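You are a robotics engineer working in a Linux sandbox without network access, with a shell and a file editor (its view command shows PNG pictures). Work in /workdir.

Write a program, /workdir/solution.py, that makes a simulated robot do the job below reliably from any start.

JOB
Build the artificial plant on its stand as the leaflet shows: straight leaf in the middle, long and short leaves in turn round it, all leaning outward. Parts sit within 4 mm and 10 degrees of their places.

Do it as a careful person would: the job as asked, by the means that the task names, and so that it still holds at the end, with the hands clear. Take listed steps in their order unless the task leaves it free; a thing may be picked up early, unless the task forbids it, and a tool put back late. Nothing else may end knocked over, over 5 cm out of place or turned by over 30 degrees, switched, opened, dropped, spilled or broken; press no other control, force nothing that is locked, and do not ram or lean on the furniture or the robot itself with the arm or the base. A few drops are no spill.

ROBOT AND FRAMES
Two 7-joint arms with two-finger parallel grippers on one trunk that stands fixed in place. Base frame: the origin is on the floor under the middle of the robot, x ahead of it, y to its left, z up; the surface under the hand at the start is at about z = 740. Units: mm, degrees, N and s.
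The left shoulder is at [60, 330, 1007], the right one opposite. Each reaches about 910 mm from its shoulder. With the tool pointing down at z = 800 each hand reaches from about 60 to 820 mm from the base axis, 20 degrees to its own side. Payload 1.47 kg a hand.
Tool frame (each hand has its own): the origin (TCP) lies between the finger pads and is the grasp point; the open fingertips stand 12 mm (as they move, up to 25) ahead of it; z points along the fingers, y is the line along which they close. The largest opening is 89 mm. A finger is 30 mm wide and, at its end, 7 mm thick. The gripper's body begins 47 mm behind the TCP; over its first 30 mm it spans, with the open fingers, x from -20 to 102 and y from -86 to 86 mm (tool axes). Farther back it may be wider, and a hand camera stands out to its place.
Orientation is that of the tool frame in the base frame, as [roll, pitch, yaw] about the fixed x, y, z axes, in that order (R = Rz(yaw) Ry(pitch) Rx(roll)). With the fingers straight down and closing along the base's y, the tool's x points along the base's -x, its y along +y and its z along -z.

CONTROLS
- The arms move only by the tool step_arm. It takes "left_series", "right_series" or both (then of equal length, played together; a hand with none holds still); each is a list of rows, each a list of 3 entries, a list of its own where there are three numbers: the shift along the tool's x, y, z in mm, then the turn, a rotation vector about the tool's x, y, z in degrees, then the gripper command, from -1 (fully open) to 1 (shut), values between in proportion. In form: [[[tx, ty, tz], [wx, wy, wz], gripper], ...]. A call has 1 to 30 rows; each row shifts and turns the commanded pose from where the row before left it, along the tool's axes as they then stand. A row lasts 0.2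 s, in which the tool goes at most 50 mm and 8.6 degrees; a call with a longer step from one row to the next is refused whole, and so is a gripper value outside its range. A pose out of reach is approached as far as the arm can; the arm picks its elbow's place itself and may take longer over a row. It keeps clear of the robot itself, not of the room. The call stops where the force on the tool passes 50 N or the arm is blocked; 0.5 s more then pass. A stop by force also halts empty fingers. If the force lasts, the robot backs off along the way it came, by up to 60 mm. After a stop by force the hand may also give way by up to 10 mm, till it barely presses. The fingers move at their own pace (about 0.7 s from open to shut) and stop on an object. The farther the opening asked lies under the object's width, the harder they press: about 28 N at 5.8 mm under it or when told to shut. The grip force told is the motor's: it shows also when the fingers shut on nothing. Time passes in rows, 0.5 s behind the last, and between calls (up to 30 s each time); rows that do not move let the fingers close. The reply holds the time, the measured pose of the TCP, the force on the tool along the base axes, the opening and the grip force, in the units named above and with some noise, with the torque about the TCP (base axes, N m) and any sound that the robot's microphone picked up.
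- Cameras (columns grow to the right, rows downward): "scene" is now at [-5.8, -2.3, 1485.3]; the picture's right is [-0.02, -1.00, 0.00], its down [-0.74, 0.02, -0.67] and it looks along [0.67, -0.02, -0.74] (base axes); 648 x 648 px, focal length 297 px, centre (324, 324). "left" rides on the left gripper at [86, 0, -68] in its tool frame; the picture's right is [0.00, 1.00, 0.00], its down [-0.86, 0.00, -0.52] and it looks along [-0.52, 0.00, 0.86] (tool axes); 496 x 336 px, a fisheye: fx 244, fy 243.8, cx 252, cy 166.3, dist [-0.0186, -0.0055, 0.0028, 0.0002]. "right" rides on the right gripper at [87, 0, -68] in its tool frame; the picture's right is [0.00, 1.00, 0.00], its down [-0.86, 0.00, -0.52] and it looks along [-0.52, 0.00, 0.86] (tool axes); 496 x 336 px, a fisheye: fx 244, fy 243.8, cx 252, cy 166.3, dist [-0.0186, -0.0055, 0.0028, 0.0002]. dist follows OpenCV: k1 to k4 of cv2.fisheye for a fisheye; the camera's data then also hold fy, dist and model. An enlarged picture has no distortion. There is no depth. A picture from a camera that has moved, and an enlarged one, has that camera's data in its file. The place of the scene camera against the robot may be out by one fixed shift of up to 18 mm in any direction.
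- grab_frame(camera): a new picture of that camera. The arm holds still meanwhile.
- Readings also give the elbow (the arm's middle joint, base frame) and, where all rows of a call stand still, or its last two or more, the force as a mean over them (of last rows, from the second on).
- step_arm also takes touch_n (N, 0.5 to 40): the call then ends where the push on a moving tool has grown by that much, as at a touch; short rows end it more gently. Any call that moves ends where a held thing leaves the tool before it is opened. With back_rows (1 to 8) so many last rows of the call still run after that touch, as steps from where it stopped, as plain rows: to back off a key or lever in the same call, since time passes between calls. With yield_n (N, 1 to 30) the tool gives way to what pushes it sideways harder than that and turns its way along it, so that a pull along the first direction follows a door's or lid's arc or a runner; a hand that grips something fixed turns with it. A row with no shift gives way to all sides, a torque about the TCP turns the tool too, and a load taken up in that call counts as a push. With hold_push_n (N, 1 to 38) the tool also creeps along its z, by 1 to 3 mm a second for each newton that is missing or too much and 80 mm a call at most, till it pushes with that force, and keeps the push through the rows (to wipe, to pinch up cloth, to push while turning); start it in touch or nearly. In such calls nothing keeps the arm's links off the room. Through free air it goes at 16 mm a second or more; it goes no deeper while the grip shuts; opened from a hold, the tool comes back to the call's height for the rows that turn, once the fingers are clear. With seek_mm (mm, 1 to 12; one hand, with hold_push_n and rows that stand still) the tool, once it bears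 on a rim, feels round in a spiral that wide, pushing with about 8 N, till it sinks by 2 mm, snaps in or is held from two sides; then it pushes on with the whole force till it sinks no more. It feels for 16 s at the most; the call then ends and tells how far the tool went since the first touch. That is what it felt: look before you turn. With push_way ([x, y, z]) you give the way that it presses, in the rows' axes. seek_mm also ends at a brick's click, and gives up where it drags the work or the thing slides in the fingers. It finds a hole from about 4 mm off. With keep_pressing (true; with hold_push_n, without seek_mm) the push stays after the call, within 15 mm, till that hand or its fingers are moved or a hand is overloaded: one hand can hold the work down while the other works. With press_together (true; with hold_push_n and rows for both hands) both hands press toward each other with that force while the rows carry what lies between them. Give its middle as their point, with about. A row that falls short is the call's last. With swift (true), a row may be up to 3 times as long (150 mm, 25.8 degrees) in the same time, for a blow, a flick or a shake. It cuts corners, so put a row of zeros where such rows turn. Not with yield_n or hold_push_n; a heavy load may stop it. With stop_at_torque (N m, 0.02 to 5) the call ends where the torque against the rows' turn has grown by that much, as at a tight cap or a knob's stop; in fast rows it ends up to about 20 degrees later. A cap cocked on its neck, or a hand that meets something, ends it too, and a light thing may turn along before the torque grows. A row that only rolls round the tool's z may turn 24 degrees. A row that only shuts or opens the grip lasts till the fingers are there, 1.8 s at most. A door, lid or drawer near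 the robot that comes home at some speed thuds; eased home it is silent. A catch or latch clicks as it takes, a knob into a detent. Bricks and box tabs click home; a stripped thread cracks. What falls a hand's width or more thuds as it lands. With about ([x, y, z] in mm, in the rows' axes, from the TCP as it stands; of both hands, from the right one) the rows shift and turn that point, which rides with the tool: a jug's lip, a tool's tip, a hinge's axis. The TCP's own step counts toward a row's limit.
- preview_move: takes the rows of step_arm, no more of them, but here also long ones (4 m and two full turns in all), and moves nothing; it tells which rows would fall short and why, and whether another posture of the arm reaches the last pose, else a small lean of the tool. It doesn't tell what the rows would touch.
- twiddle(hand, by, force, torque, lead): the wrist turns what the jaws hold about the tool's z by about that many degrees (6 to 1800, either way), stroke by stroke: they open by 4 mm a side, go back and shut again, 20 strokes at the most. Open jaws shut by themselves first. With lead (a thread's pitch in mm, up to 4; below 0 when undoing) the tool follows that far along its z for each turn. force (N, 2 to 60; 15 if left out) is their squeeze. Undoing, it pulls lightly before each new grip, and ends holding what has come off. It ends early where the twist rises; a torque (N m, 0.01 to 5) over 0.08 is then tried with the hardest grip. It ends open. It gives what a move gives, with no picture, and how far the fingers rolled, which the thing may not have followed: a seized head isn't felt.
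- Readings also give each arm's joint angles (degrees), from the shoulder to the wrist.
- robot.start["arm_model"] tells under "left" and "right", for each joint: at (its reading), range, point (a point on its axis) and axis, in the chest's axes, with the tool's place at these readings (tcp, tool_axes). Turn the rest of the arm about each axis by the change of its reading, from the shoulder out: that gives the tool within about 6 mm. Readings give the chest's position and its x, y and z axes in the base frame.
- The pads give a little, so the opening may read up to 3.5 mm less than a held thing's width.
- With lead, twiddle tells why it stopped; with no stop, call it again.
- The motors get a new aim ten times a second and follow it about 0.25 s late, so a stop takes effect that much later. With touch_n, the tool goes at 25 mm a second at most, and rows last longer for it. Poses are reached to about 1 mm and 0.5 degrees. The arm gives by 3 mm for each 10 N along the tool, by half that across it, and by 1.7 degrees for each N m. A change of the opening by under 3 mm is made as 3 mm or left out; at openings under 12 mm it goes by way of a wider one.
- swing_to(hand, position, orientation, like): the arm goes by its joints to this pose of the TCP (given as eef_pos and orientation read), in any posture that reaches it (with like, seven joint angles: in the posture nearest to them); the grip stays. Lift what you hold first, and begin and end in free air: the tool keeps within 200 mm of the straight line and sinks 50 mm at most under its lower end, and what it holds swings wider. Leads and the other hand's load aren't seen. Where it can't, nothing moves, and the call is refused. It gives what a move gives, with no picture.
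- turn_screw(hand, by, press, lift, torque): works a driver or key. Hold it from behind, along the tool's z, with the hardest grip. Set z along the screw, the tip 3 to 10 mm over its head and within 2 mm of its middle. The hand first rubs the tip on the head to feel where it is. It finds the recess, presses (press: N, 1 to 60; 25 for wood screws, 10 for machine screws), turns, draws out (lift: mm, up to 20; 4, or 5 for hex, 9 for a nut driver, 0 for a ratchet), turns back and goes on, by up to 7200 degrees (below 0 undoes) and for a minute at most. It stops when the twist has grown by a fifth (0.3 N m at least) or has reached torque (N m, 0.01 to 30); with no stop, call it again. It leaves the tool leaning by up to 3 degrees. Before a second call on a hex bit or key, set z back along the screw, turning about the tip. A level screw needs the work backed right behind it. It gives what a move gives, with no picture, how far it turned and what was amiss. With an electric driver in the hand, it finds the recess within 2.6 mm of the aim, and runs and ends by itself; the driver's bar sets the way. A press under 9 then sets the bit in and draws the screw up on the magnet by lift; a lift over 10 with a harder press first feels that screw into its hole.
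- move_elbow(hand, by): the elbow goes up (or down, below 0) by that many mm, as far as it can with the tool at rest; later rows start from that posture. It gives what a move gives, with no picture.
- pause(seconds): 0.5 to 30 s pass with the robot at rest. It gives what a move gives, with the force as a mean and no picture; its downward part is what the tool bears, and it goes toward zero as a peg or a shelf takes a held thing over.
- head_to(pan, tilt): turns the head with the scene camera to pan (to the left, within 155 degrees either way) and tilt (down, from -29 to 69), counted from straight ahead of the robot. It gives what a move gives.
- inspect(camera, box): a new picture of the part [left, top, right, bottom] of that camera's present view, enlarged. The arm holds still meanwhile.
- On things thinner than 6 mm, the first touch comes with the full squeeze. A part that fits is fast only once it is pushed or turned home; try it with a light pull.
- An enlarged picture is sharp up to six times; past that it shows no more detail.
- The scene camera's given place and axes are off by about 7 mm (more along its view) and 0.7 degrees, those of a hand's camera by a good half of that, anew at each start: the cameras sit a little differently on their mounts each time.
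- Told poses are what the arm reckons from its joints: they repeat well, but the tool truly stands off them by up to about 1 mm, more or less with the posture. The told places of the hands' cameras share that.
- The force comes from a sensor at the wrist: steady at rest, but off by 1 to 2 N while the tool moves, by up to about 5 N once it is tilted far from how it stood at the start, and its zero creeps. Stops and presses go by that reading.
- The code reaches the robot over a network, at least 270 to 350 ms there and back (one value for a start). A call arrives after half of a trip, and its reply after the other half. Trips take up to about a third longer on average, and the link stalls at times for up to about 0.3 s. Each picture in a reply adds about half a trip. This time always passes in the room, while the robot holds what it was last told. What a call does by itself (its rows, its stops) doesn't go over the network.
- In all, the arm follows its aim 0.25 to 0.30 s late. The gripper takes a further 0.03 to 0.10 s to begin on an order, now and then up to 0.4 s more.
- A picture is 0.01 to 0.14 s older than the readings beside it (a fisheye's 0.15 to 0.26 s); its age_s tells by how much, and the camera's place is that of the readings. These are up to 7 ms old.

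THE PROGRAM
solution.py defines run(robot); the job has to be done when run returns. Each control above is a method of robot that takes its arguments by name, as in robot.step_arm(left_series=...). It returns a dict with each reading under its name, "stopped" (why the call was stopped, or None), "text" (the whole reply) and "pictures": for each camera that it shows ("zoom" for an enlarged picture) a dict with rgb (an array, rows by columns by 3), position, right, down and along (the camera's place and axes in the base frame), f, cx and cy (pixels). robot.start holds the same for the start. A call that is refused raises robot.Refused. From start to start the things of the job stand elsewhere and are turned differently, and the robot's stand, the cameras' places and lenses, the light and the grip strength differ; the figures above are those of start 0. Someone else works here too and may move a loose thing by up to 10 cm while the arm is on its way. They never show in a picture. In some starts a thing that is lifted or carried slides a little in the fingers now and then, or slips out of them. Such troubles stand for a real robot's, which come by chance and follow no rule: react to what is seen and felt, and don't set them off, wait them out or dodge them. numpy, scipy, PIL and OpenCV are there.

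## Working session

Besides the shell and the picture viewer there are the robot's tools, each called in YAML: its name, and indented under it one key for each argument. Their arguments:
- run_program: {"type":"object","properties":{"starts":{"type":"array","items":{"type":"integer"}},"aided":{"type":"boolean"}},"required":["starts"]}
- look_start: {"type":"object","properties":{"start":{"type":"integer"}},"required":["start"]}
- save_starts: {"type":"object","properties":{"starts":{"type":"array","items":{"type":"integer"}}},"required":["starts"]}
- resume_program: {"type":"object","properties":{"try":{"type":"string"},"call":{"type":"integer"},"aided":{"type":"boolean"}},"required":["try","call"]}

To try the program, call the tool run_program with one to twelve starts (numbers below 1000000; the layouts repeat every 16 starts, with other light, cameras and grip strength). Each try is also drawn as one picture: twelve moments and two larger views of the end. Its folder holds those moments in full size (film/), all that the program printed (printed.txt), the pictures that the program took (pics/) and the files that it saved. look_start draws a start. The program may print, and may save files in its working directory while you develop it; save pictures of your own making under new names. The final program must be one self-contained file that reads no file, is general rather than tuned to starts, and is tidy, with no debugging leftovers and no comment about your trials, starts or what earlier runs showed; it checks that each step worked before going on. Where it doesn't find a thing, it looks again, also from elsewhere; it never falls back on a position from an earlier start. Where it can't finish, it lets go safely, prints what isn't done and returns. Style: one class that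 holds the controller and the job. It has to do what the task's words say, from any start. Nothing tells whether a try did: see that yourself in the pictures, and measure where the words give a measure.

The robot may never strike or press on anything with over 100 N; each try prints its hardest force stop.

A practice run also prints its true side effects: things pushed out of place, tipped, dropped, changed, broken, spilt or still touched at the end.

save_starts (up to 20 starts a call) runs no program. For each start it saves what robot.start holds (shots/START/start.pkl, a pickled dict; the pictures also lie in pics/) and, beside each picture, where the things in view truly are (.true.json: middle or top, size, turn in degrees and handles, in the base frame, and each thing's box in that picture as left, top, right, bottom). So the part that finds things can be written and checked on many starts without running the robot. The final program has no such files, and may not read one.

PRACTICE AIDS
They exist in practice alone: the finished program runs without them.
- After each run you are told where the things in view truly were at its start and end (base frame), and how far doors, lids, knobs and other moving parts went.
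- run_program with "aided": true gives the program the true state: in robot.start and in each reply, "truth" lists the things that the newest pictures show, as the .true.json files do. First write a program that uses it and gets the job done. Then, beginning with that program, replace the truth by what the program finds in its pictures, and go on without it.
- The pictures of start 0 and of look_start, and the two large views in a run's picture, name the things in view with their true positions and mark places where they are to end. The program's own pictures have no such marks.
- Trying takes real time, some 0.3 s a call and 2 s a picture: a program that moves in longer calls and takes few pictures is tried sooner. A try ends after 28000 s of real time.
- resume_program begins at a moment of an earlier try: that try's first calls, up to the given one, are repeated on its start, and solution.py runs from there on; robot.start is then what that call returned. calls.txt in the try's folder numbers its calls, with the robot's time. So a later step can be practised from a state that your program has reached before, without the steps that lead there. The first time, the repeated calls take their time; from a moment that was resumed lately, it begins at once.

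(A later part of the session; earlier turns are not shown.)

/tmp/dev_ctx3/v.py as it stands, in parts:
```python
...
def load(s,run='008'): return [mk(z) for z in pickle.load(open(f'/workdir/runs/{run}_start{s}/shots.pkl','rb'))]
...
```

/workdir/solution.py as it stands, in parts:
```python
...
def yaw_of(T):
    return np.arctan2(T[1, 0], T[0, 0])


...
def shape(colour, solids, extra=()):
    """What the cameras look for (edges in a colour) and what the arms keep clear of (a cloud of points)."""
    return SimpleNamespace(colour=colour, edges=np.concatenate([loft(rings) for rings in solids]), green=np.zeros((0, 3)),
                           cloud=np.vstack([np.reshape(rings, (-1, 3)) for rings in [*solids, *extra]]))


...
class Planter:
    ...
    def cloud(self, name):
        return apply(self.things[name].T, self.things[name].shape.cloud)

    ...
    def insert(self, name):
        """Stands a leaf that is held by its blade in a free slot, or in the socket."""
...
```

run_program:
  starts: [50,48,33,35,36,37,38,40,45,47]

```text
start 50: the program ran to its end; ended at 2195 s after 925 calls; force stops 1, the hardest at 50 N; side effects: none; picture: runs/022_start50/film.png
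truly, at the start (base frame, mm): three-legged plant stand middle [676.0, -34.0, 774.0], turned 144.0 degrees; clay pot middle [620.0, 190.0, 789.0], turned -90.0 degrees; cement weight middle [559.0, 356.0, 766.0], turned -159.0 degrees; pebble disc middle [524.0, -225.0, 761.0], turned -174.0 degrees; long leaf middle [480.0, 28.0, 748.0], turned -19.0 degrees; short leaf middle [742.0, 427.0, 751.0], turned 173.0 degrees; long leaf middle [786.0, -216.0, 746.0], turned 175.0 degrees; short leaf middle [773.0, 235.0, 814.0], turned 90.0 degrees; long leaf middle [693.0, -367.0, 755.0], turned -155.0 degrees; short leaf middle [701.0, 144.0, 751.0], turned 18.0 degrees; straight leaf middle [790.0, -396.0, 745.0], turned 120.0 degrees; long leaf rack middle [725.0, -270.0, 754.0], turned -90.0 degrees; short leaf rack middle [755.0, 235.0, 754.0], turned -90.0 degrees
truly, at the end (base frame, mm): three-legged plant stand middle [360.0, 6.0, 774.0], turned 123.0 degrees; clay pot middle [351.0, -1.0, 830.0], turned -164.0 degrees; cement weight middle [352.0, -1.0, 813.0], turned 169.0 degrees; pebble disc middle [351.0, -2.0, 864.0], turned -177.0 degrees; long leaf middle [302.0, 23.0, 936.0], turned -117.0 degrees; short leaf middle [403.0, -28.0, 914.0], turned 63.0 degrees; long leaf middle [397.0, 28.0, 936.0], turned 123.0 degrees; short leaf middle [302.0, -34.0, 914.0], turned -57.0 degrees; long leaf middle [354.0, -57.0, 936.0], turned 3.0 degrees; short leaf middle [348.0, 57.0, 914.0], turned -177.0 degrees; straight leaf middle [351.0, -2.0, 967.0], turned 123.0 degrees
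Looking again: the stand slipped out.
Looking again: the disc was not brought to its place.
Looking again: the short leaf 3 cannot be handed over from this grip.
The plant is built.

start 48: the program ran to its end; ended at 1815 s after 711 calls; force stops 0; side effects: none; picture: runs/022_start48/film.png
truly, at the start (base frame, mm): three-legged plant stand middle [705.0, -63.0, 774.0], turned -90.0 degrees; clay pot middle [679.0, 103.0, 789.0], turned 15.0 degrees; cement weight middle [525.0, 340.0, 766.0], turned -4.0 degrees; pebble disc middle [537.0, -178.0, 761.0], turned 92.0 degrees; long leaf middle [713.0, -238.0, 748.0], turned -25.0 degrees; short leaf middle [664.0, 306.0, 751.0], turned 99.0 degrees; long leaf middle [681.0, -372.0, 746.0], turned -32.0 degrees; short leaf middle [919.0, 213.0, 751.0], turned 178.0 degrees; long leaf middle [759.0, -462.0, 748.0], turned -108.0 degrees; short leaf middle [487.0, 29.0, 751.0], turned 87.0 degrees; straight leaf middle [900.0, -493.0, 745.0], turned -32.0 degrees; short leaf rack middle [805.0, 185.0, 754.0], turned -90.0 degrees
truly, at the end (base frame, mm): three-legged plant stand middle [350.0, 5.0, 774.0], turned -110.0 degrees; clay pot middle [362.0, 2.0, 830.0], turned -47.0 degrees; cement weight middle [361.0, 3.0, 813.0], turned -21.0 degrees; pebble disc middle [361.0, 1.0, 864.0], turned 69.0 degrees; long leaf middle [370.0, -53.0, 936.0], turned 9.0 degrees; short leaf middle [352.0, 59.0, 914.0], turned -171.0 degrees; long leaf middle [403.0, 37.0, 936.0], turned 129.0 degrees; short leaf middle [416.0, -19.0, 914.0], turned 69.0 degrees; long leaf middle [309.0, 21.0, 936.0], turned -111.0 degrees; short leaf middle [317.0, -35.0, 914.0], turned -51.0 degrees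; straight leaf middle [361.0, 1.0, 967.0], turned 130.0 degrees
The plant is built.

start 33: the program ran to its end; ended at 1880 s after 788 calls; force stops 0; side effects: none; picture: runs/022_start33/film.png
truly, at the start (base frame, mm): three-legged plant stand middle [647.0, 0.0, 774.0], turned -90.0 degrees; clay pot middle [494.0, 178.0, 789.0], turned -73.0 degrees; cement weight middle [424.0, 344.0, 766.0], turned 175.0 degrees; pebble disc middle [526.0, -216.0, 761.0], turned 160.0 degrees; long leaf middle [726.0, -113.0, 748.0], turned 81.0 degrees; short leaf middle [671.0, 345.0, 751.0], turned -34.0 degrees; long leaf middle [596.0, -226.0, 760.0], turned -60.0 degrees; short leaf middle [811.0, 281.0, 751.0], turned 172.0 degrees; long leaf middle [494.0, -324.0, 746.0], turned -113.0 degrees; short leaf middle [778.0, 85.0, 751.0], turned -166.0 degrees; straight leaf middle [743.0, -429.0, 745.0], turned -89.0 degrees
truly, at the end (base frame, mm): three-legged plant stand middle [339.0, 5.0, 774.0], turned -110.0 degrees; clay pot middle [350.0, 1.0, 830.0], turned -72.0 degrees; cement weight middle [350.0, 0.0, 813.0], turned -169.0 degrees; pebble disc middle [349.0, 1.0, 864.0], turned -171.0 degrees; long leaf middle [297.0, 20.0, 936.0], turned -111.0 degrees; short leaf middle [340.0, 59.0, 914.0], turned -171.0 degrees; long leaf middle [392.0, 37.0, 936.0], turned 129.0 degrees; short leaf middle [306.0, -35.0, 914.0], turned -50.0 degrees; long leaf middle [359.0, -53.0, 936.0], turned 9.0 degrees; short leaf middle [403.0, -18.0, 914.0], turned 69.0 degrees; straight leaf middle [350.0, 2.0, 967.0], turned 9.0 degrees
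Looking again: the weight was not brought to its place.
Looking again: the short leaf 1 was not brought to its place.
The plant is built.

start 35: the program ran to its end; ended at 2080 s after 857 calls; force stops 0; side effects: none; picture: runs/022_start35/film.png
truly, at the start (base frame, mm): three-legged plant stand middle [514.0, 121.0, 774.0], turned -82.0 degrees; clay pot middle [562.0, 319.0, 789.0], turned 20.0 degrees; cement weight middle [650.0, 546.0, 766.0], turned 70.0 degrees; pebble disc middle [433.0, -81.0, 761.0], turned 167.0 degrees; long leaf middle [647.0, -133.0, 748.0], turned -26.0 degrees; short leaf middle [898.0, 415.0, 751.0], turned 49.0 degrees; long leaf middle [738.0, -222.0, 766.0], turned -88.0 degrees; short leaf middle [698.0, 296.0, 751.0], turned 16.0 degrees; long leaf middle [633.0, -384.0, 746.0], turned -9.0 degrees; short leaf middle [709.0, 74.0, 751.0], turned 132.0 degrees; straight leaf middle [554.0, -323.0, 745.0], turned 117.0 degrees
truly, at the end (base frame, mm): three-legged plant stand middle [339.0, 3.0, 774.0], turned -102.0 degrees; clay pot middle [350.0, 1.0, 830.0], turned -1.0 degrees; cement weight middle [348.0, 1.0, 813.0], turned -15.0 degrees; pebble disc middle [349.0, 1.0, 864.0], turned 141.0 degrees; long leaf middle [294.0, 10.0, 936.0], turned -99.0 degrees; short leaf middle [406.0, -8.0, 914.0], turned 81.0 degrees; long leaf middle [384.0, 43.0, 936.0], turned 140.0 degrees; short leaf middle [313.0, -43.0, 914.0], turned -40.0 degrees; long leaf middle [368.0, -51.0, 936.0], turned 20.0 degrees; short leaf middle [329.0, 56.0, 914.0], turned -159.0 degrees; straight leaf middle [349.0, 1.0, 967.0], turned -100.0 degrees
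Looking again: the short leaf 2 was not brought to the other hand.
Looking again: the long leaf 2 slipped out.
The plant is built.

start 36: the program ran to its end; ended at 1982 s after 828 calls; force stops 0; side effects: none; picture: runs/022_start36/film.png
truly, at the start (base frame, mm): three-legged plant stand middle [700.0, 99.0, 774.0], turned -96.0 degrees; clay pot middle [542.0, 300.0, 789.0], turned 11.0 degrees; cement weight middle [533.0, 520.0, 766.0], turned -146.0 degrees; pebble disc middle [466.0, -163.0, 761.0], turned -19.0 degrees; long leaf middle [603.0, -38.0, 748.0], turned -119.0 degrees; short leaf middle [679.0, 543.0, 751.0], turned -103.0 degrees; long leaf middle [803.0, -144.0, 746.0], turned -165.0 degrees; short leaf middle [690.0, 384.0, 751.0], turned 157.0 degrees; long leaf middle [720.0, -352.0, 748.0], turned -48.0 degrees; short leaf middle [757.0, 154.0, 746.0], turned 44.0 degrees; straight leaf middle [585.0, -315.0, 745.0], turned 6.0 degrees; long leaf rack middle [725.0, -170.0, 754.0], turned -90.0 degrees; short leaf rack middle [743.0, 321.0, 754.0], turned -89.0 degrees
truly, at the end (base frame, mm): three-legged plant stand middle [336.0, -4.0, 774.0], turned -76.0 degrees; clay pot middle [353.0, -1.0, 830.0], turned -35.0 degrees; cement weight middle [353.0, -1.0, 813.0], turned 121.0 degrees; pebble disc middle [353.0, -1.0, 864.0], turned -18.0 degrees; long leaf middle [391.0, -42.0, 936.0], turned 42.0 degrees; short leaf middle [314.0, 42.0, 914.0], turned -138.0 degrees; long leaf middle [370.0, 52.0, 936.0], turned 162.0 degrees; short leaf middle [336.0, -56.0, 914.0], turned -17.0 degrees; long leaf middle [299.0, -13.0, 936.0], turned -78.0 degrees; short leaf middle [410.0, 12.0, 914.0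], turned 102.0 degrees; straight leaf middle [353.0, -1.0, 967.0], turned 42.0 degrees
Looking again: the disc does not go down to its place.
Looking again: the disc slipped out.
The plant is built.

start 37: the program ran to its end; ended at 1695 s after 714 calls; force stops 0; side effects: none; picture: runs/022_start37/film.png
truly, at the start (base frame, mm): three-legged plant stand middle [542.0, 65.0, 774.0], turned -161.0 degrees; clay pot middle [620.0, 240.0, 789.0], turned -90.0 degrees; cement weight middle [641.0, 380.0, 766.0], turned 157.0 degrees; pebble disc middle [482.0, -145.0, 761.0], turned -115.0 degrees; long leaf middle [714.0, -71.0, 748.0], turned 75.0 degrees; short leaf middle [408.0, 308.0, 751.0], turned -40.0 degrees; long leaf middle [796.0, -286.0, 748.0], turned 153.0 degrees; short leaf middle [775.0, 221.0, 814.0], turned 91.0 degrees; long leaf middle [681.0, -396.0, 748.0], turned 144.0 degrees; short leaf middle [755.0, 130.0, 761.0], turned 37.0 degrees; straight leaf middle [528.0, -370.0, 745.0], turned 118.0 degrees; long leaf rack middle [663.0, -231.0, 754.0], turned -94.0 degrees
truly, at the end (base frame, mm): three-legged plant stand middle [344.0, 10.0, 774.0], turned -150.0 degrees; clay pot middle [349.0, 0.0, 830.0], turned 165.0 degrees; cement weight middle [349.0, 0.0, 813.0], turned 67.0 degrees; pebble disc middle [349.0, 1.0, 864.0], turned -150.0 degrees; long leaf middle [322.0, 49.0, 936.0], turned -150.0 degrees; short leaf middle [378.0, -50.0, 914.0], turned 30.0 degrees; long leaf middle [405.0, 0.0, 936.0], turned 90.0 degrees; short leaf middle [293.0, 1.0, 914.0], turned -90.0 degrees; long leaf middle [322.0, -47.0, 936.0], turned -30.0 degrees; short leaf middle [378.0, 51.0, 914.0],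 turned 150.0 degrees; straight leaf middle [349.0, 1.0, 967.0], turned -30.0 degrees
Looking again: the stand has moved.
The plant is built.

start 38: the program ran to its end; ended at 1863 s after 757 calls; force stops 0; side effects: none; picture: runs/022_start38/film.png
truly, at the start (base frame, mm): three-legged plant stand middle [650.0, -103.0, 774.0], turned -92.0 degrees; clay pot middle [574.0, 53.0, 789.0], turned 4.0 degrees; cement weight middle [576.0, 230.0, 766.0], turned -50.0 degrees; pebble disc middle [465.0, -228.0, 761.0], turned 48.0 degrees; long leaf middle [646.0, -209.0, 746.0], turned -140.0 degrees; short leaf middle [749.0, 255.0, 751.0], turned 72.0 degrees; long leaf middle [717.0, -391.0, 836.0], turned 85.0 degrees; short leaf middle [699.0, 118.0, 751.0], turned -17.0 degrees; long leaf middle [522.0, -401.0, 746.0], turned -56.0 degrees; short leaf middle [744.0, -49.0, 745.0], turned -11.0 degrees; straight leaf middle [571.0, -462.0, 745.0], turned 151.0 degrees; long leaf rack middle [700.0, -417.0, 754.0], turned -95.0 degrees
truly, at the end (base frame, mm): three-legged plant stand middle [340.0, 4.0, 774.0], turned -112.0 degrees; clay pot middle [350.0, 2.0, 830.0], turned -34.0 degrees; cement weight middle [350.0, 3.0, 813.0], turned -115.0 degrees; pebble disc middle [350.0, 3.0, 864.0], turned 126.0 degrees; long leaf middle [355.0, -52.0, 936.0], turned 6.0 degrees; short leaf middle [304.0, -30.0, 914.0], turned -54.0 degrees; long leaf middle [300.0, 26.0, 936.0], turned -115.0 degrees; short leaf middle [344.0, 61.0, 914.0], turned -174.0 degrees; long leaf middle [393.0, 33.0, 936.0], turned 126.0 degrees; short leaf middle [403.0, -21.0, 914.0], turned 66.0 degrees; straight leaf middle [350.0, 3.0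, 967.0], turned 125.0 degrees
Looking again: the fingers met something on their way to the short leaf 3.
The plant is built.

start 40: the program ran to its end; ended at 1773 s after 718 calls; force stops 0; side effects: none; picture: runs/022_start40/film.png
truly, at the start (base frame, mm): three-legged plant stand middle [645.0, -29.0, 774.0], turned -7.0 degrees; clay pot middle [624.0, 144.0, 789.0], turned 83.0 degrees; cement weight middle [468.0, 283.0, 766.0], turned -26.0 degrees; pebble disc middle [541.0, -188.0, 761.0], turned -1.0 degrees; long leaf middle [709.0, -147.0, 748.0], turned -119.0 degrees; short leaf middle [706.0, 420.0, 751.0], turned -138.0 degrees; long leaf middle [657.0, -205.0, 748.0], turned 48.0 degrees; long leaf middle [676.0, -501.0, 748.0], turned 74.0 degrees; short leaf middle [819.0, -9.0, 751.0], turned 139.0 degrees; straight leaf middle [870.0, -419.0, 745.0], turned 126.0 degrees
truly, at the end (base frame, mm): three-legged plant stand middle [359.0, -12.0, 774.0], turned 13.0 degrees; clay pot middle [354.0, 1.0, 830.0], turned 21.0 degrees; cement weight middle [354.0, 1.0, 813.0], turned -103.0 degrees; pebble disc middle [354.0, 0.0, 864.0], turned 13.0 degrees; long leaf middle [394.0, 38.0, 936.0], turned 133.0 degrees; short leaf middle [341.0, 57.0, 914.0], turned -167.0 degrees; long leaf middle [366.0, -53.0, 936.0], turned 13.0 degrees; short leaf middle [408.0, -17.0, 914.0], turned 73.0 degrees; long leaf middle [301.0, 16.0, 936.0], turned -107.0 degrees; short leaf middle [311.0, -38.0, 914.0], turned -47.0 degrees; straight leaf middle [353.0, 0.0, 967.0], turned 133.0 degrees
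The plant is built.

start 45: the program ran to its end; ended at 2135 s after 868 calls; force stops 0; side effects: none; picture: runs/022_start45/film.png
truly, at the start (base frame, mm): three-legged plant stand middle [636.0, 114.0, 774.0], turned -91.0 degrees; clay pot middle [458.0, 188.0, 789.0], turned 152.0 degrees; cement weight middle [539.0, 463.0, 766.0], turned -143.0 degrees; pebble disc middle [461.0, -12.0, 761.0], turned 148.0 degrees; long leaf middle [759.0, 110.0, 748.0], turned -37.0 degrees; short leaf middle [685.0, 480.0, 751.0], turned -67.0 degrees; long leaf middle [663.0, -44.0, 748.0], turned 174.0 degrees; short leaf middle [773.0, 335.0, 814.0], turned 90.0 degrees; long leaf middle [688.0, -332.0, 746.0], turned 86.0 degrees; short leaf middle [805.0, 255.0, 751.0], turned -179.0 degrees; straight leaf middle [630.0, -242.0, 745.0], turned -37.0 degrees; long leaf rack middle [730.0, -176.0, 754.0], turned -90.0 degrees
truly, at the end (base frame, mm): three-legged plant stand middle [339.0, 6.0, 774.0], turned -116.0 degrees; clay pot middle [351.0, 0.0, 830.0], turned -164.0 degrees; cement weight middle [350.0, -2.0, 813.0], turned -164.0 degrees; pebble disc middle [350.0, -1.0, 864.0], turned -116.0 degrees; long leaf middle [300.0, 23.0, 936.0], turned -116.0 degrees; short leaf middle [302.0, -34.0, 914.0], turned -56.0 degrees; long leaf middle [396.0, 31.0, 936.0], turned 124.0 degrees; short leaf middle [403.0, -26.0, 914.0], turned 64.0 degrees; long leaf middle [355.0, -56.0, 936.0], turned 4.0 degrees; short leaf middle [346.0, 56.0, 914.0], turned -176.0 degrees; straight leaf middle [350.0, -1.0, 967.0], turned 124.0 degrees
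Looking again: the stand is not where it was thought to be.
Looking again: the short leaf 1 was not brought to its place.
The plant is built.

start 47: the program ran to its end; ended at 1595 s after 637 calls; force stops 0; side effects: none; picture: runs/022_start47/film.png
truly, at the start (base frame, mm): three-legged plant stand middle [517.0, 102.0, 774.0], turned 145.0 degrees; clay pot middle [528.0, 357.0, 789.0], turned -94.0 degrees; cement weight middle [585.0, 563.0, 766.0], turned -91.0 degrees; pebble disc middle [472.0, -95.0, 761.0], turned 61.0 degrees; long leaf middle [670.0, -100.0, 748.0], turned 176.0 degrees; short leaf middle [659.0, 391.0, 751.0], turned -20.0 degrees; long leaf middle [772.0, -161.0, 836.0], turned 92.0 degrees; short leaf middle [697.0, 378.0, 751.0], turned -7.0 degrees; long leaf middle [811.0, -250.0, 762.0], turned 91.0 degrees; short leaf middle [735.0, 197.0, 751.0], turned 76.0 degrees; straight leaf middle [622.0, -311.0, 745.0], turned -9.0 degrees
truly, at the end (base frame, mm): three-legged plant stand middle [362.0, 25.0, 774.0], turned 124.0 degrees; clay pot middle [350.0, 17.0, 830.0], turned -116.0 degrees; cement weight middle [350.0, 17.0, 813.0], turned 167.0 degrees; pebble disc middle [349.0, 17.0, 864.0], turned 64.0 degrees; long leaf middle [354.0, -38.0, 936.0], turned 4.0 degrees; short leaf middle [344.0, 75.0, 914.0], turned -176.0 degrees; long leaf middle [299.0, 40.0, 936.0], turned -116.0 degrees; short leaf middle [302.0, -15.0, 914.0], turned -56.0 degrees; long leaf middle [392.0, 47.0, 936.0], turned 124.0 degrees; short leaf middle [400.0, -7.0, 914.0], turned 64.0 degrees; straight leaf middle [349.0, 17.0, 967.0], turned 125.0 degrees
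The plant is built.
```

```bash
cd /workdir; dev/sum 022_start50; grep -n "force\|blocked" runs/022_start50/log.txt | head; echo; dev/sum 022_start36
```

```text
survey [0] @ 0 | grasp stand r 0.21 | TROUBLE the stand slipped out @ 94 | survey [70] @ 98 | grasp stand r 0.20 | grasp pot l 0.15 | grasp weight l 0.40 | grasp disc r 0.46 | TROUBLE the disc was not brought to its place @ 252 | survey [70] @ 256 | grasp disc r 0.44 | grasp short l 2 | insert [short 2] @ 395 | inserted -0.32 | grasp short l 1 | insert [short 1] @ 447 | inserted -0.38 | grasp short l 3 | TROUBLE the short 3 cannot be handed over from this grip @ 497 | set_aside [short 3] @ 499 | survey [70] @ 507 | grasp short l 3 | insert [short 3] @ 594 | inserted -1.74 | grasp long l 1 | insert [long 1] @ 662 | inserted -1.13 | grasp long l 2 | insert [long 2] @ 716 | inserted -0.32 | grasp straight l 1 | set_aside [straight 1] @ 768 | push [long 3] @ 780 | grasp long l 3 | insert [long 3] @ 811 | inserted -0.31 | grasp straight l 1 | insert [straight 1] @ 885 | inserted 0.81 | review [] @ 914 | real 1465.06 cpu 270.13 sim 2194.70 calls 925 | 
325:  #162 step r 14 T [325.3  12.6 789.9] [ 23  13  28 136 -11  33  88] w 5.5 F [0.2 0.6 0.1] stopped in row 14 (right hand): the force on the tool changed by as much as was asked; the commanded pose now lies on the row's line, as far along as the tool got
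385:  #193 step l 13 T [406.7 -28.4 875.4] [ 17  18  31 112  -8  59 -66] w 7.2 F [ 0.4  0.  -3. ] stopped in row 9 (left hand): the force on the tool changed by as much as was asked; the commanded pose now lies on the row's line, as far along as the tool got
458:  #231 step l 13 T [353.7  -1.6 838.4] [ 24   8  24 131  -4  44  23] w 19.9 F [ 0.6  0.  -3.1] stopped in row 9 (left hand): the force on the tool changed by as much as was asked; the commanded pose now lies on the row's line, as far along as the tool got
665:  #340 step r 14 T [351.2  -1.  895.4] [ 23  -1  25 130   0  50  27] w 18.7 F [0.1 0.5 0.3] stopped in row 13 (right hand): the force on the tool changed by as much as was asked; the commanded pose now lies on the row's line, as far along as the tool got
737:  #381 step l 9 T [716.5  97.  767.3] [  1  58  26  70 -16  50 -48] w 29.3 F [ 0.2 -0.1  0.4] stopped in row 9 (left hand): the force on the tool changed by as much as was asked; the commanded pose now lies on the row's line, as far along as the tool got
797:  #412 step r 30 T [347.2  60.8 954.9] [ 37  21  27  93 -20  90  67] w 4.3 F [0.5 0.  0.6] stopped in row 30 (right hand): the force on the tool changed by as much as was asked; the commanded pose now lies on the row's line, as far along as the tool got
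843:  #434 step l 9 T [748.  474.  766.6] [ -4  60 -10  60  -2  57  75] w 31.9 F [ 0.4 -0.1  1.4] stopped in row 9 (left hand): the force on the tool changed by as much as was asked; the commanded pose now lies on the row's line, as far along as the tool got
949:  #488 step l 14 T [750.  253.8 795.7] [-19  56  19  75  44  53  70] w 36.5 F [0.3 1.  0.7] stopped in row 14 (left hand): the force on the tool changed by as much as was asked; the commanded pose now lies on the row's line, as far along as the tool got
982:  #504 step l 13 T [503.5 377.2 780.8] [-17  46  -7  91  34  93 121] w 4.1 F [0.1 0.6 1. ] stopped in row 13 (left hand): the force on the tool changed by as much as was asked; the commanded pose now lies on the row's line, as far along as the tool got
1131:  #582 step l 8 T [473.7 340.1 765.1] [  6  12  -7 141   3  26  15] w 28.8 F [0.2 0.4 0.4] stopped in row 8 (left hand): the force on the tool changed by as much as was asked; the commanded pose now lies on the row's line, as far along as the tool got

survey [0] @ 0 | grasp short l 3 | set_aside [short 3] @ 82 | grasp stand l 0.24 | grasp pot l 0.15 | grasp weight l 0.37 | grasp weight r 0.81 | grasp disc l 0.22 | TROUBLE the disc does not go down to its place @ 239 | set_aside [disc] @ 242 | survey [70] @ 251 | grasp disc l 0.45 | TROUBLE the disc slipped out @ 309 | survey [70] @ 313 | grasp disc l 0.45 | grasp short l 2 | insert [short 2] @ 425 | inserted -0.78 | grasp short l 3 | insert [short 3] @ 493 | inserted -0.08 | grasp short l 1 | insert [short 1] @ 543 | inserted -0.38 | grasp long l 2 | insert [long 2] @ 602 | inserted -0.23 | grasp long l 3 | insert [long 3] @ 658 | inserted -0.99 | grasp long l 1 | insert [long 1] @ 728 | inserted -0.03 | grasp straight l 1 | insert [straight 1] @ 788 | inserted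 0.38 | review [] @ 814 | real 1252.42 cpu 175.42 sim 1981.60 calls 828 | 
```

View /workdir/runs/022_start50/film.png

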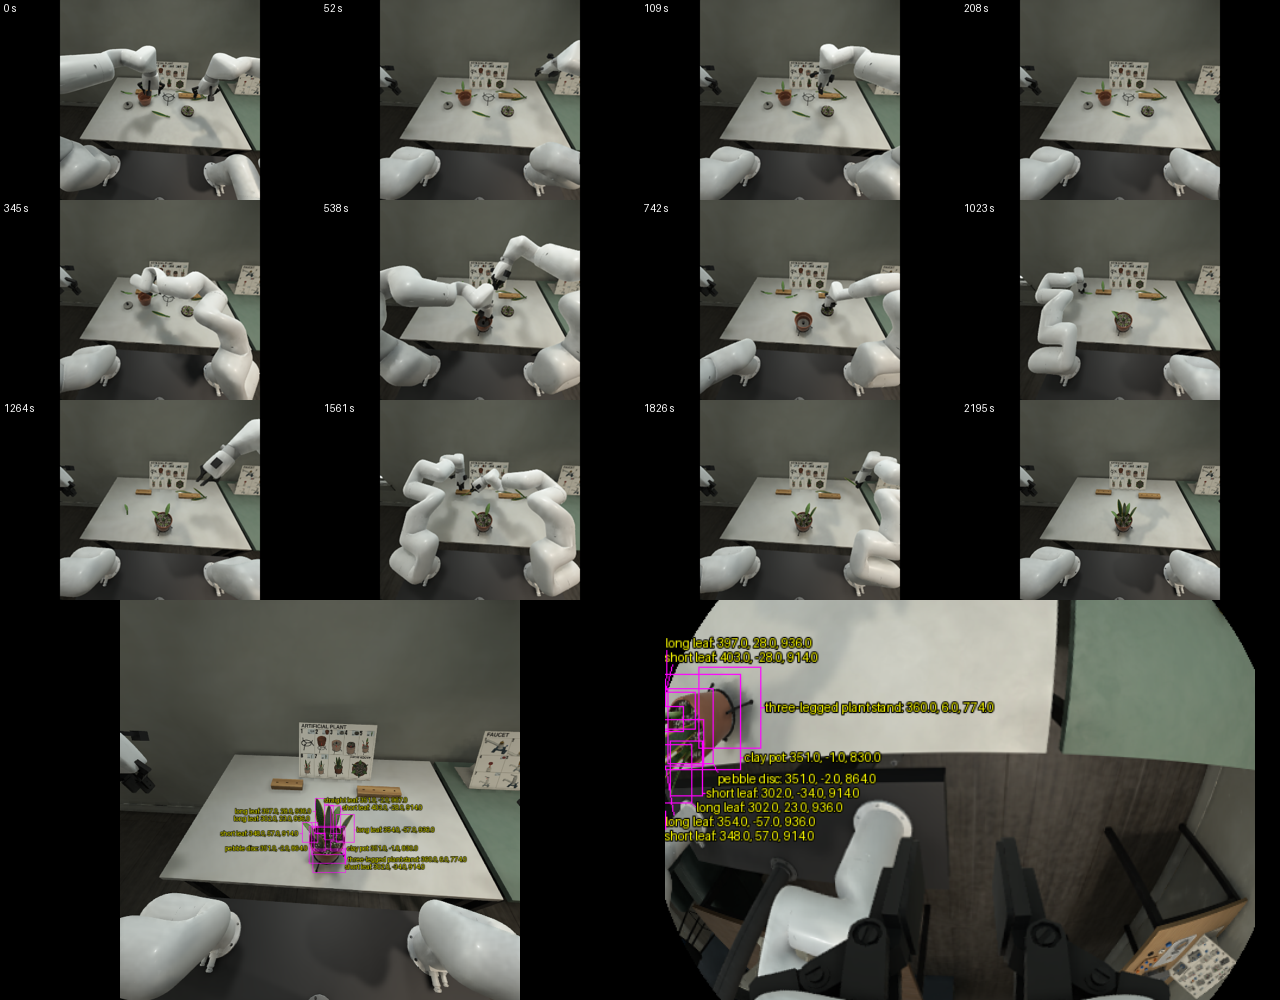

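```bash
cd /workdir; grep -n "stopped" runs/022_start50/log.txt | grep -v "changed by as much" | cut -c1-300; grep -n "stopped" runs/022_start36/log.txt | grep -v "changed by as much" | cut -c1-300; dev/seg 022_start36 205 250 200
```

```text
189:  #94 step r 4  [641.2 -40.3 836. ] [26 43  1 77 -1 60 33] w 0.0 F [-0.1  0.1  0.2] stopped in row 4 (right hand): the held thing left the tool; the commanded pose is now the measured one
499:  #252 step r 4  [ 531.2 -223.6  912.4] [ 18   6  -6 119   2  55  -8] w 0.0 F [ 0.3  0.  -0.2] stopped in row 4 (right hand): the held thing left the tool; the commanded pose is now the measured one
1554:  #786 step r 30 T [ 783.4 -253.7  779. ] [  3  58   6  62  -9  50 -61] w 0.0 F [ 0.4 -1.7  2.5] stopped in row 6 (right hand): the force on the tool passed its limit at 50 N (the readings are from after the stop); the commanded pose is now the measured one
591:  #309 step l 4  [529.4 436.1 837.6] [  0  13 -14 124   4  43  -9] w 0.0 F [-0.4 -0.4  0.1] stopped in row 4 (left hand): the held thing left the tool; the commanded pose is now the measured one
 #205 step r 12 T [351.8 -1.6 844.3] [ 20 6 29 132 -5 43 26] w 20.0 F [ 1.1 0. -3.7] off 2.53 0.28 
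 #206 step r 12 T [352.1 -0.3 840.1] [ 20 7 28 132 -6 42 27] w 20.0 F [ 1.2 0.1 -2.7] stopped in row 7 (right hand): the force on the tool changed by as much as was asked; the commanded pose now lies 
above 2.43
 #207 step r 1 [352.2 -0.2 840.3] [ 20 7 28 132 -6 42 27] w 36.4 F [1. 0.2 0.2] 
 #208 step r 4 [352.3 0.5 900.6] [ 20 0 29 128 0 52 23] w 36.4 F [ 1.2 0.1 -0.3] off 0.36 0.00 
 #209 step l 27 [ 329.8 499.4 1149.8] [ 13 -34 -29 112 -16 98 -14] w 35.3 F [ 0.5 -0.5 0.3] off 0.66 0.28 
 #210 swin l 0 [ 329.4 500. 1149.9] [-31 -28 -1 113 -1 95 -32] w 35.3 F [-0.3 0.1 0.5] 
 #211 step r 2 [348.9 -9.1 957.2] [ 20 -7 28 125 1 62 22] w 36.4 F [ 0.6 0. -0.3] off 0.75 0.09 
 #212 step r 5 [371.6 26.4 995.9] [ 21 5 29 106 -4 76 9] w 36.4 F [ 1. -0.6 0. ] off 0.96 0.36 
 #213 shot 59 right
 #214 step r 18 [ 395.9 -36. 1023.1] [ 16 -1 20 108 9 80 111] w 36.4 F [ 0.5 -0.3 0. ] off 0.22 0.29 
 #215 shot 60 right
refit weight 2 0.42 [0.6 0.7 1.7] 1.22
refit weight 2 0.33 [0.6 0.5 0. ] 0.00
== advance [disc] @ 215
 #216 step r 8 [ 521.5 -203.4 973.4] [ 5 14 8 97 5 84 116] w 36.4 F [ 0.5 -0.8 0. ] off 0.87 0.29 
 #217 shot 61 right
 #218 step r 10 [407.5 -30.1 931.4] [ 40 20 23 105 -43 91 126] w 36.4 F [ 0.6 -0.1 0.3] off 0.51 0.39 
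 #219 shot 62 right
refit disc 2 0.53 [-0.2 0.7 0. ] 0.06
grasp disc left 0.22 38 [ 0. 0. -1.] [50.4 39.1 0. 80.4 -0. 60.5 0.9]
 #220 step r 27 [ 330.8 -499.6 1149.6] [ -1 -31 -21 113 -10 96 -20] w 36.4 F [ 0.9 -0.2 0.1] off 0.98 0.14 
 #221 step l 1 [ 329.4 499.9 1149.8] [-31 -28 -1 113 -1 95 -32] w 38.3 F [-0.2 -0.2 0.3] 
 #222 step l 30 [ 480.2 -144.1 865. ] [ 27 41 30 80 -22 64 12] w 38.3 F [-0.2 0. 0.7] 
 #223 step l 1 [ 467.3 -161.3 853.8] [ 29 43 30 79 -22 64 13] w 38.3 F [-0.4 -0.5 0.1] off 1.18 0.22 
 #224 shot 63 left
refit disc 1 0.87 [-1. -0.8 0. ] 0.10
 #225 step l 7 T [ 466.4 -162.7 829.1] [ 30 45 29 80 -23 61 14] w 38.3 F [ 0. -0.2 0.2] off 1.43 0.31 
 #226 step l 15 T [ 466.6 -162.4 792.9] [ 30 48 28 82 -25 57 14] w 38.3 F [ 0.1 -0.2 0.3] off 1.09 0.25 
 #227 step l 1 [ 466.6 -162.6 793.3] [ 30 48 28 82 -25 57 14] w 19.3 F [-0.2 -0.1 0.3] 
 #228 step l 4 [ 465.8 -162.5 837.8] [ 30 44 29 80 -23 62 13] w 19.3 F [ 0.1 -0.3 -1.1] off 0.35 0.25 
== stack [disc] @ 228
 #229 step l 8 [ 490.6 -63.4 1005.6] [ 26 25 26 80 -19 80 23] w 19.3 F [-0.2 -0.6 -0.6] off 1.37 0.21 
 #230 step l 4 [ 386.8 -42.1 1018.8] [ 23 6 31 102 -10 75 5] w 19.3 F [-0.3 -0.3 -0.8] off 1.21 0.31 
 #231 step l 6 [354.2 -1.3 946.7] [ 20 -4 28 125 2 59 0] w 18.4 F [-0.1 -0.3 -1. ] off 1.28 0.28 
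 #232 step r 17 [ 388.4 -174.3 946. ] [ 24 -2 -35 142 62 86 -102] w 36.4 F [ 1.2 -0.5 0.1] off 0.96 0.22 
 #233 shot 64 right
 #234 step r 8 [ 517. -125. 994.7] [ 28 25 -31 94 55 103 -67] w 36.4 F [ 1.4 -0.4 0. ] off 1.21 0.22 
 #235 step r 7 [ 527.7 -73.4 1048.8] [ 27 40 -27 57 49 121 -43] w 36.4 F [ 1.2 -0.2 -0.1] off 1.68 0.31 
 #236 shot 65 right
refit pot 2 0.42 [ 2. -0.4 0. ] 0.00
 #237 shot 66 left
refit disc 3 0.54 [-0.4 1.3 -1.3] 7.29
 #238 step l 1 [355.4 -2.2 946.9] [ 19 -4 28 125 3 58 6] w 18.4 F [-0.3 -0.1 -0.7] off 0.54 0.37 
 #239 step l 17 T [354.6 -1.8 921.4] [ 20 -3 29 128 2 54 8] w 18.4 F [-1.6 0.1 -0.5] stopped in row 13 (left hand): the force on the tool changed by as much as was asked; the commanded pose now lies o
above 23.79
TROUBLE the disc does not go down to its place @ 239
 #240 step r 4 [ 555.5 -94.8 1082.2] [ 2 57 35 23 15 128 -21] w 36.4 F [ 1.1 -0.7 0.4] off 2.51 0.38 
 #241 step r 24 [ 331.3 -500.1 1150.8] [-55 -29 15 112 7 96 -41] w 36.4 F [1.2 0. 0.2] off 1.53 0.22 
 #242 step l 6 [356.4 -2.6 991. ] [ 19 -6 28 119 3 66 6] w 18.4 F [ 0. 0. -0.5] off 1.27 0.14 
== set_aside [disc] @ 242
 #243 step l 2 [ 376.4 32.8 1005.8] [ 17 -9 25 120 3 69 2] w 18.4 F [ 0. -0.3 -0.3] off 1.23 0.14 
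 #244 step l 18 [526.5 440.9 881.5] [-10 7 -3 123 1 49 1] w 18.4 F [-0.1 -0.5 -0.6] off 1.25 0.13 
 #245 step l 2 [528.3 435.7 839.3] [-10 12 -3 125 1 42 1] w 18.4 F [-0.1 -0.3 -0.7] off 0.39 0.11 
 #246 step l 1 [529.2 435.8 839. ] [-10 12 -3 125 1 42 1] w 18.4 F [-0.3 -0.3 -0.6] off 0.77 0.23 
 #247 step l 15 T [529.2 435.4 803.3] [-10 16 -3 126 2 37 0] w 18.4 F [-0.1 -0.2 -0.8] off 0.99 0.21 
 #248 step l 14 T [530.3 435.9 793.3] [-10 18 -3 126 2 35 0] w 18.4 F [-0.2 -0.3 0.9] stopped in row 14 (left hand): the force on the tool changed by as much as was asked; the commanded pose now lies 
above -1.31
 #249 step l 1 [529.5 435.8 793.3] [-10 18 -3 127 2 35 0] w 34.0 F [ 0.1 -0.3 0.7] 
 #250 step l 4 [529.1 435.7 853.4] [-10 10 -3 125 1 44 1] w 34.0 F [ 0.2 -0.3 0.3] off 0.45 0.00 
```

```bash
cd /workdir; dev/seg 022_start50 772 812 260; sed -n 785,790p runs/022_start50/calls.txt | cut -c1-400; ls runs/022_start50 | head -50
```

```text
 #772 step r 1 [608.8 -93.8 823.9] [ 20 38 5 87 -6 61 -16] w 14.9 F [ 0.9 -0.8 -0.9] off 0.74 0.27 
 #773 step r 15 T [607.9 -94.6 785.9] [ 20 41 5 89 -6 56 -16] w 14.9 F [ 0.8 -0.7 0.1] off 0.88 0.24 
 #774 step r 13 T [607.9 -94.8 773.2] [ 20 42 4 89 -6 55 -16] w 14.9 F [ 1. -0.7 0.1] off 0.84 0.29 
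above -5.36
 #775 step r 1 [607.8 -94.8 773.1] [ 20 42 4 89 -6 55 -16] w 30.5 F [ 0.9 -0.6 -0.8] 
 #776 step r 4 [611.6 -90.7 832.6] [ 20 38 5 86 -6 62 -16] w 30.5 F [ 0.9 -0.9 -0.8] off 0.64 0.00 
== advance [long] @ 776
 #777 step r 6 [ 756.1 -175.6 931. ] [ 14 47 4 56 -16 69 -49] w 30.5 F [ 0.9 -0.4 -0.9] off 1.56 0.35 
 #778 shot 241 right
 #779 step r 9 [ 769.2 -326. 947.6] [-19 48 17 58 23 70 -45] w 30.5 F [ 1.2 0. -0.8] off 1.90 0.28 
 #780 shot 242 right
rack again 0.30 [-0. -2.4 0. ] 1.01
rack again 0.00 [0. 0. 0.] 0.00
leaf 0.54 0 3248 1948 [ 787. -217. 754.] [ 0.1 1. -0. ] 2 long 0.65
== push [long leaf 3] @ 780
push long leaf 3 [ 782.3 -241.1 775.8] [ 8.6 -159.8 0. ] [ 0.2 -0. -1. ] [ 9.1 -146.7 0. ] [ 7.5 55. 0. 61.1 -2.3 54.4 -63.5]
 #781 step r 1 [ 769.6 -327.2 949.2] [-19 48 17 58 23 70 -45] w 0.0 F [ 1.3 0.1 -0.8] 
 #782 step r 10 [ 782.4 -241.3 821.2] [ 4 55 6 61 -8 55 -60] w 0.0 F [ 0.9 -0.5 -1. ] off 0.46 0.37 
 #783 step r 1 [ 782.3 -241.4 821.1] [ 4 55 6 61 -8 54 -61] w 0.0 F [ 1.1 -0.4 -0.8] off 0.44 0.21 
 #784 step r 4 [ 782.5 -241.3 790.6] [ 4 58 6 62 -9 52 -61] w 0.0 F [ 1. -0.5 -0.7] off 0.35 0.18 
 #785 step r 20 T [ 783.4 -241.6 778.9] [ 4 59 6 62 -9 50 -61] w 0.0 F [ 1.2 -0.5 -0.2] stopped in row 15 (right hand): the force on the tool changed by as much as was asked; the commanded pose now lies on the row's line, as far along as the tool got off 11.15
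 #786 step r 30 T [ 783.4 -253.7 779. ] [ 3 58 6 62 -9 50 -61] w 0.0 F [ 0.4 -1.7 2.5] stopped in row 6 (right hand): the force on the tool passed its limit at 50 N (the readings are from after the stop); the commanded pose is now the measured one off 147.53 0
 #787 step r 4 [ 783.1 -252.8 822.9] [ 3 55 6 62 -8 54 -62] w 0.0 F [ 1. -0.7 -1. ] off 1.45 0.18 
 #788 step r 1 [ 783.5 -252.3 823.7] [ 3 55 6 62 -8 54 -62] w 40.1 F [ 1. -0.3 -0.8] 
== advance [long] @ 788
 #789 step r 11 [ 685.6 -473. 947.1] [-44 25 24 101 47 45 -78] w 40.1 F [ 1.1 0.1 -0.6] off 1.92 0.29 
 #790 shot 243 right
 #791 step r 22 [ 738.2 -297.9 942.3] [ -3 35 14 77 -25 60 -94] w 40.1 F [ 0.8 -0.7 -0.8] off 0.91 0.20 
 #792 shot 244 right
rack again 0.50 [ 0.3 -0.6 0. ] 0.46
rack again 0.00 [0. 0. 0.] 0.00
leaf 0.54 0 2112 1071 [ 788. -249. 754.] [ 0.2 1. -0. ] 2 short 0.40
leaf 0.54 0 1041 653 [ 781. -236. 775.] [ 0.1 1. -0.1] 2 long 0.63
grasp long leaf 3 right 7.15 21.00 [ 0.1 0.4 -0.9] [-6.1 61.3 0. 49. 27.2 70.1 84.3]
 #793 step r 1 [ 738.2 -297.8 942.3] [ -3 35 14 76 -25 60 -94] w 20.9 F [ 1. -0.6 -0.7] 
 #794 step r 30 [ 794.6 -335.7 849.4] [-7 61 -2 48 32 69 80] w 20.9 F [ 1. -0.2 -0.6] off 0.57 0.23 
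 #795 step r 1 [ 777.9 -311.9 829.4] [-4 61 -3 50 30 70 83] w 20.9 F [ 1.3 -0.2 -1. ] off 0.61 0.37 
 #796 shot 245 right
refit long leaf 3 1 0.44 [-0.3 -1.2 0. ] 0.08
 #797 step r 7 T [ 779.6 -303. 806.9] [-4 63 -3 49 30 69 83] w 20.9 F [ 1. -0.2 -0.7] off 0.24 0.18 
 #798 step r 15 T [ 782.2 -288.4 775.4] [-3 67 -3 48 31 66 83] w 20.9 F [ 1.3 -0.4 -0.7] off 0.40 0.18 
 #799 step r 1 [ 782.2 -288.7 775.2] [-3 67 -3 48 31 66 83] w 14.9 F [ 1.1 -0.5 -0.7] 
 #800 step r 4 [ 782.2 -289. 820.5] [-3 63 -3 48 30 70 85] w 14.9 F [ 1. 0.1 -1.1] off 0.98 0.23 
== hand_over [long leaf 3] @ 800
 #801 step l 1 [ 331.1 498.9 1149.8] [ -6 -30 -17 113 -9 96 -22] w 24.7 F [ 0. 0.2 -0.1] 
meeting 1.97 [622.7 196.8 928.3] [ 0.3 -0.9 -0.4] [ 0.1 0.9 -0.5] [24. 39.2 0. 90.2 81.9 47.2 44.3] [ -6.5 21.7 0. 113.9 80.5 67.3 -31.8]
 #802 step r 2 [ 774. -291.4 854. ] [-3 60 -3 47 28 74 81] w 14.9 F [ 1.1 -0.4 -1.3] off 1.04 0.25 
 #803 step r 17 [647.9 70.9 888.5] [ 4 42 28 92 66 35 48] w 14.9 F [ 1. 0.3 -1. ] off 1.13 0.31 
 #804 step l 17 [605.6 260.2 954.1] [ 1 19 -18 114 78 78 -31] w 24.7 F [0. 1.8 0.2] off 2.05 0.25 
 #805 shot 246 left
 #806 shot 247 right
refit long leaf 3 2 0.33 [ 0.8 9. -0.9] 1.36
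 #807 step l 1 [605.8 269.4 950.8] [ -1 20 -18 114 78 80 -33] w 24.7 F [0. 1.6 0.4] off 1.58 0.14 
 #808 step l 14 T [623.4 206.6 925.2] [ 4 23 -14 113 84 73 -34] w 24.7 F [-0.1 1.5 0.6] off 1.14 0.11 
 #809 step l 1 [623.6 206.2 925.7] [ 4 23 -13 113 84 73 -34] w 4.1 F [0. 1. 2.1] 
 #810 step r 1 [647.8 71.4 888.3] [ 4 42 28 92 66 35 48] w 30.7 F [ 0.8 0. -1. ] 
 #811 step r 5 [638.6 11.8 924.3] [-3 33 27 99 66 42 47] w 30.7 F [ 0.9 0. -1. ] off 0.61 0.10 
== insert [long leaf 3] @ 811
 #812 step r 28 [ 329.8 -500.9 1149.5] [-30 -28 -2 113 -1 95 -31] w 30.7 F [ 0.7 -0.5 -0.7] off 1.05 0.14 
785 1868.3 s step_arm
786 1870.2 s step_arm
787 1871.8 s step_arm
788 1873.6 s step_arm
789 1878.9 s step_arm
790 1879.2 s inspect
calls.txt
ck0.pkl
ck144.pkl
ck168.pkl
ck180.pkl
ck206.pkl
ck218.pkl
ck239.pkl
ck251.pkl
ck256.pkl
ck319.pkl
ck330.pkl
ck368.pkl
ck383.pkl
ck395.pkl
ck424.pkl
ck436.pkl
ck447.pkl
ck477.pkl
ck490.pkl
ck499.pkl
ck507.pkl
ck571.pkl
ck584.pkl
ck594.pkl
ck634.pkl
ck650.pkl
ck662.pkl
ck687.pkl
ck705.pkl
ck716.pkl
ck750.pkl
ck768.pkl
ck776.pkl
ck780.pkl
ck788.pkl
ck800.pkl
ck81.pkl
ck811.pkl
ck847.pkl
ck862.pkl
ck885.pkl
ck914.pkl
ck98.pkl
film
film.png
log.txt
pics
printed.txt
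shots.pkl
```

```bash
cd /workdir; export OMP_NUM_THREADS=1 OPENBLAS_NUM_THREADS=1; python dev/show.py 022_start50 241,242,243,244 500 2; python - <<'E'
import pickle,numpy as np,sys
sys.path.insert(0,'/workdir')
np.set_printoptions(suppress=True,precision=1)
import solution as S
d=pickle.load(open('runs/022_start50/ck780.pkl','rb'))
for n,t in d['things'].items(): print(n,t.T[:3,3],t.T[:3,2],t.T[:3,1],np.degrees(S.yaw_of(t.T)))
d=pickle.load(open('runs/022_start50/ck800.pkl','rb'))
for n,t in d['things'].items():
  if 'rack' in n: print(n,t.T[:3,3],t.T[:3,2],t.T[:3,1],np.degrees(S.yaw_of(t.T)), t.shape.cloud.max(0))
E
```

```text
pot [350.   -1.9 781. ] [0. 0. 1.] [-0.5  0.8  0. ] 32.93676783442613
weight [354.1  -1.8 786.5] [0. 0. 1.] [-0.5  0.8  0. ] 32.93676783442613
stand [348.5  -1.2 740. ] [0. 0. 1.] [-0.5  0.8  0. ] 32.93676783442613
disc [349.7  -2.3 867.8] [-0.  0.  1.] [-0.5  0.8 -0. ] 32.624274867821434
short leaf 2 [349.5  37.9 867.6] [-0.  0.  1.] [-0.  1. -0.] 1.4312330235979314
short leaf 1 [387.3 -19.8 869. ] [ 0. -0.  1.] [ 0.9 -0.5 -0. ] -117.67750182054914
leaflet [827. -30. 740.] [0. 0. 1.] [0. 1. 0.] 0.0
rack 1 [ 726.1 -269.5  740. ] [0. 0. 1.] [-1.  0.  0.] 89.93232812921298
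rack 2 [756.7 229.9 740. ] [0. 0. 1.] [-1. -0.  0.] 90.18538570060922
short leaf 3 [318.8 -22.7 869.8] [-0. -0.  1.] [-0.8 -0.5 -0. ] 122.16544073253016
long leaf 1 [316.5  16.2 868.3] [-0.1  0.   1. ] [-0.9  0.5 -0.1] 61.84125977545979
long leaf 2 [351.8 -42.3 864.3] [ 0. -0.  1.] [ 0. -1. -0.] -177.74764884301058
straight leaf 1 [607.9 -94.1 753.8] [ 0.7  0.7 -0.1] [-0.2  0.1 -1. ] -47.64706623834667
long leaf 3 [ 780.3 -285.1  748.5] [0.  1.  0.1] [ 0.5  0.1 -0.8] -5.300392141708611
rack 1 [ 726.4 -270.1  740. ] [0. 0. 1.] [-1. -0.  0.] 90.38784223359286 [116.5  31.5  28. ]
rack 2 [756.7 229.9 740. ] [0. 0. 1.] [-1. -0.  0.] 90.18538570060922 [89.  31.5 28. ]
```

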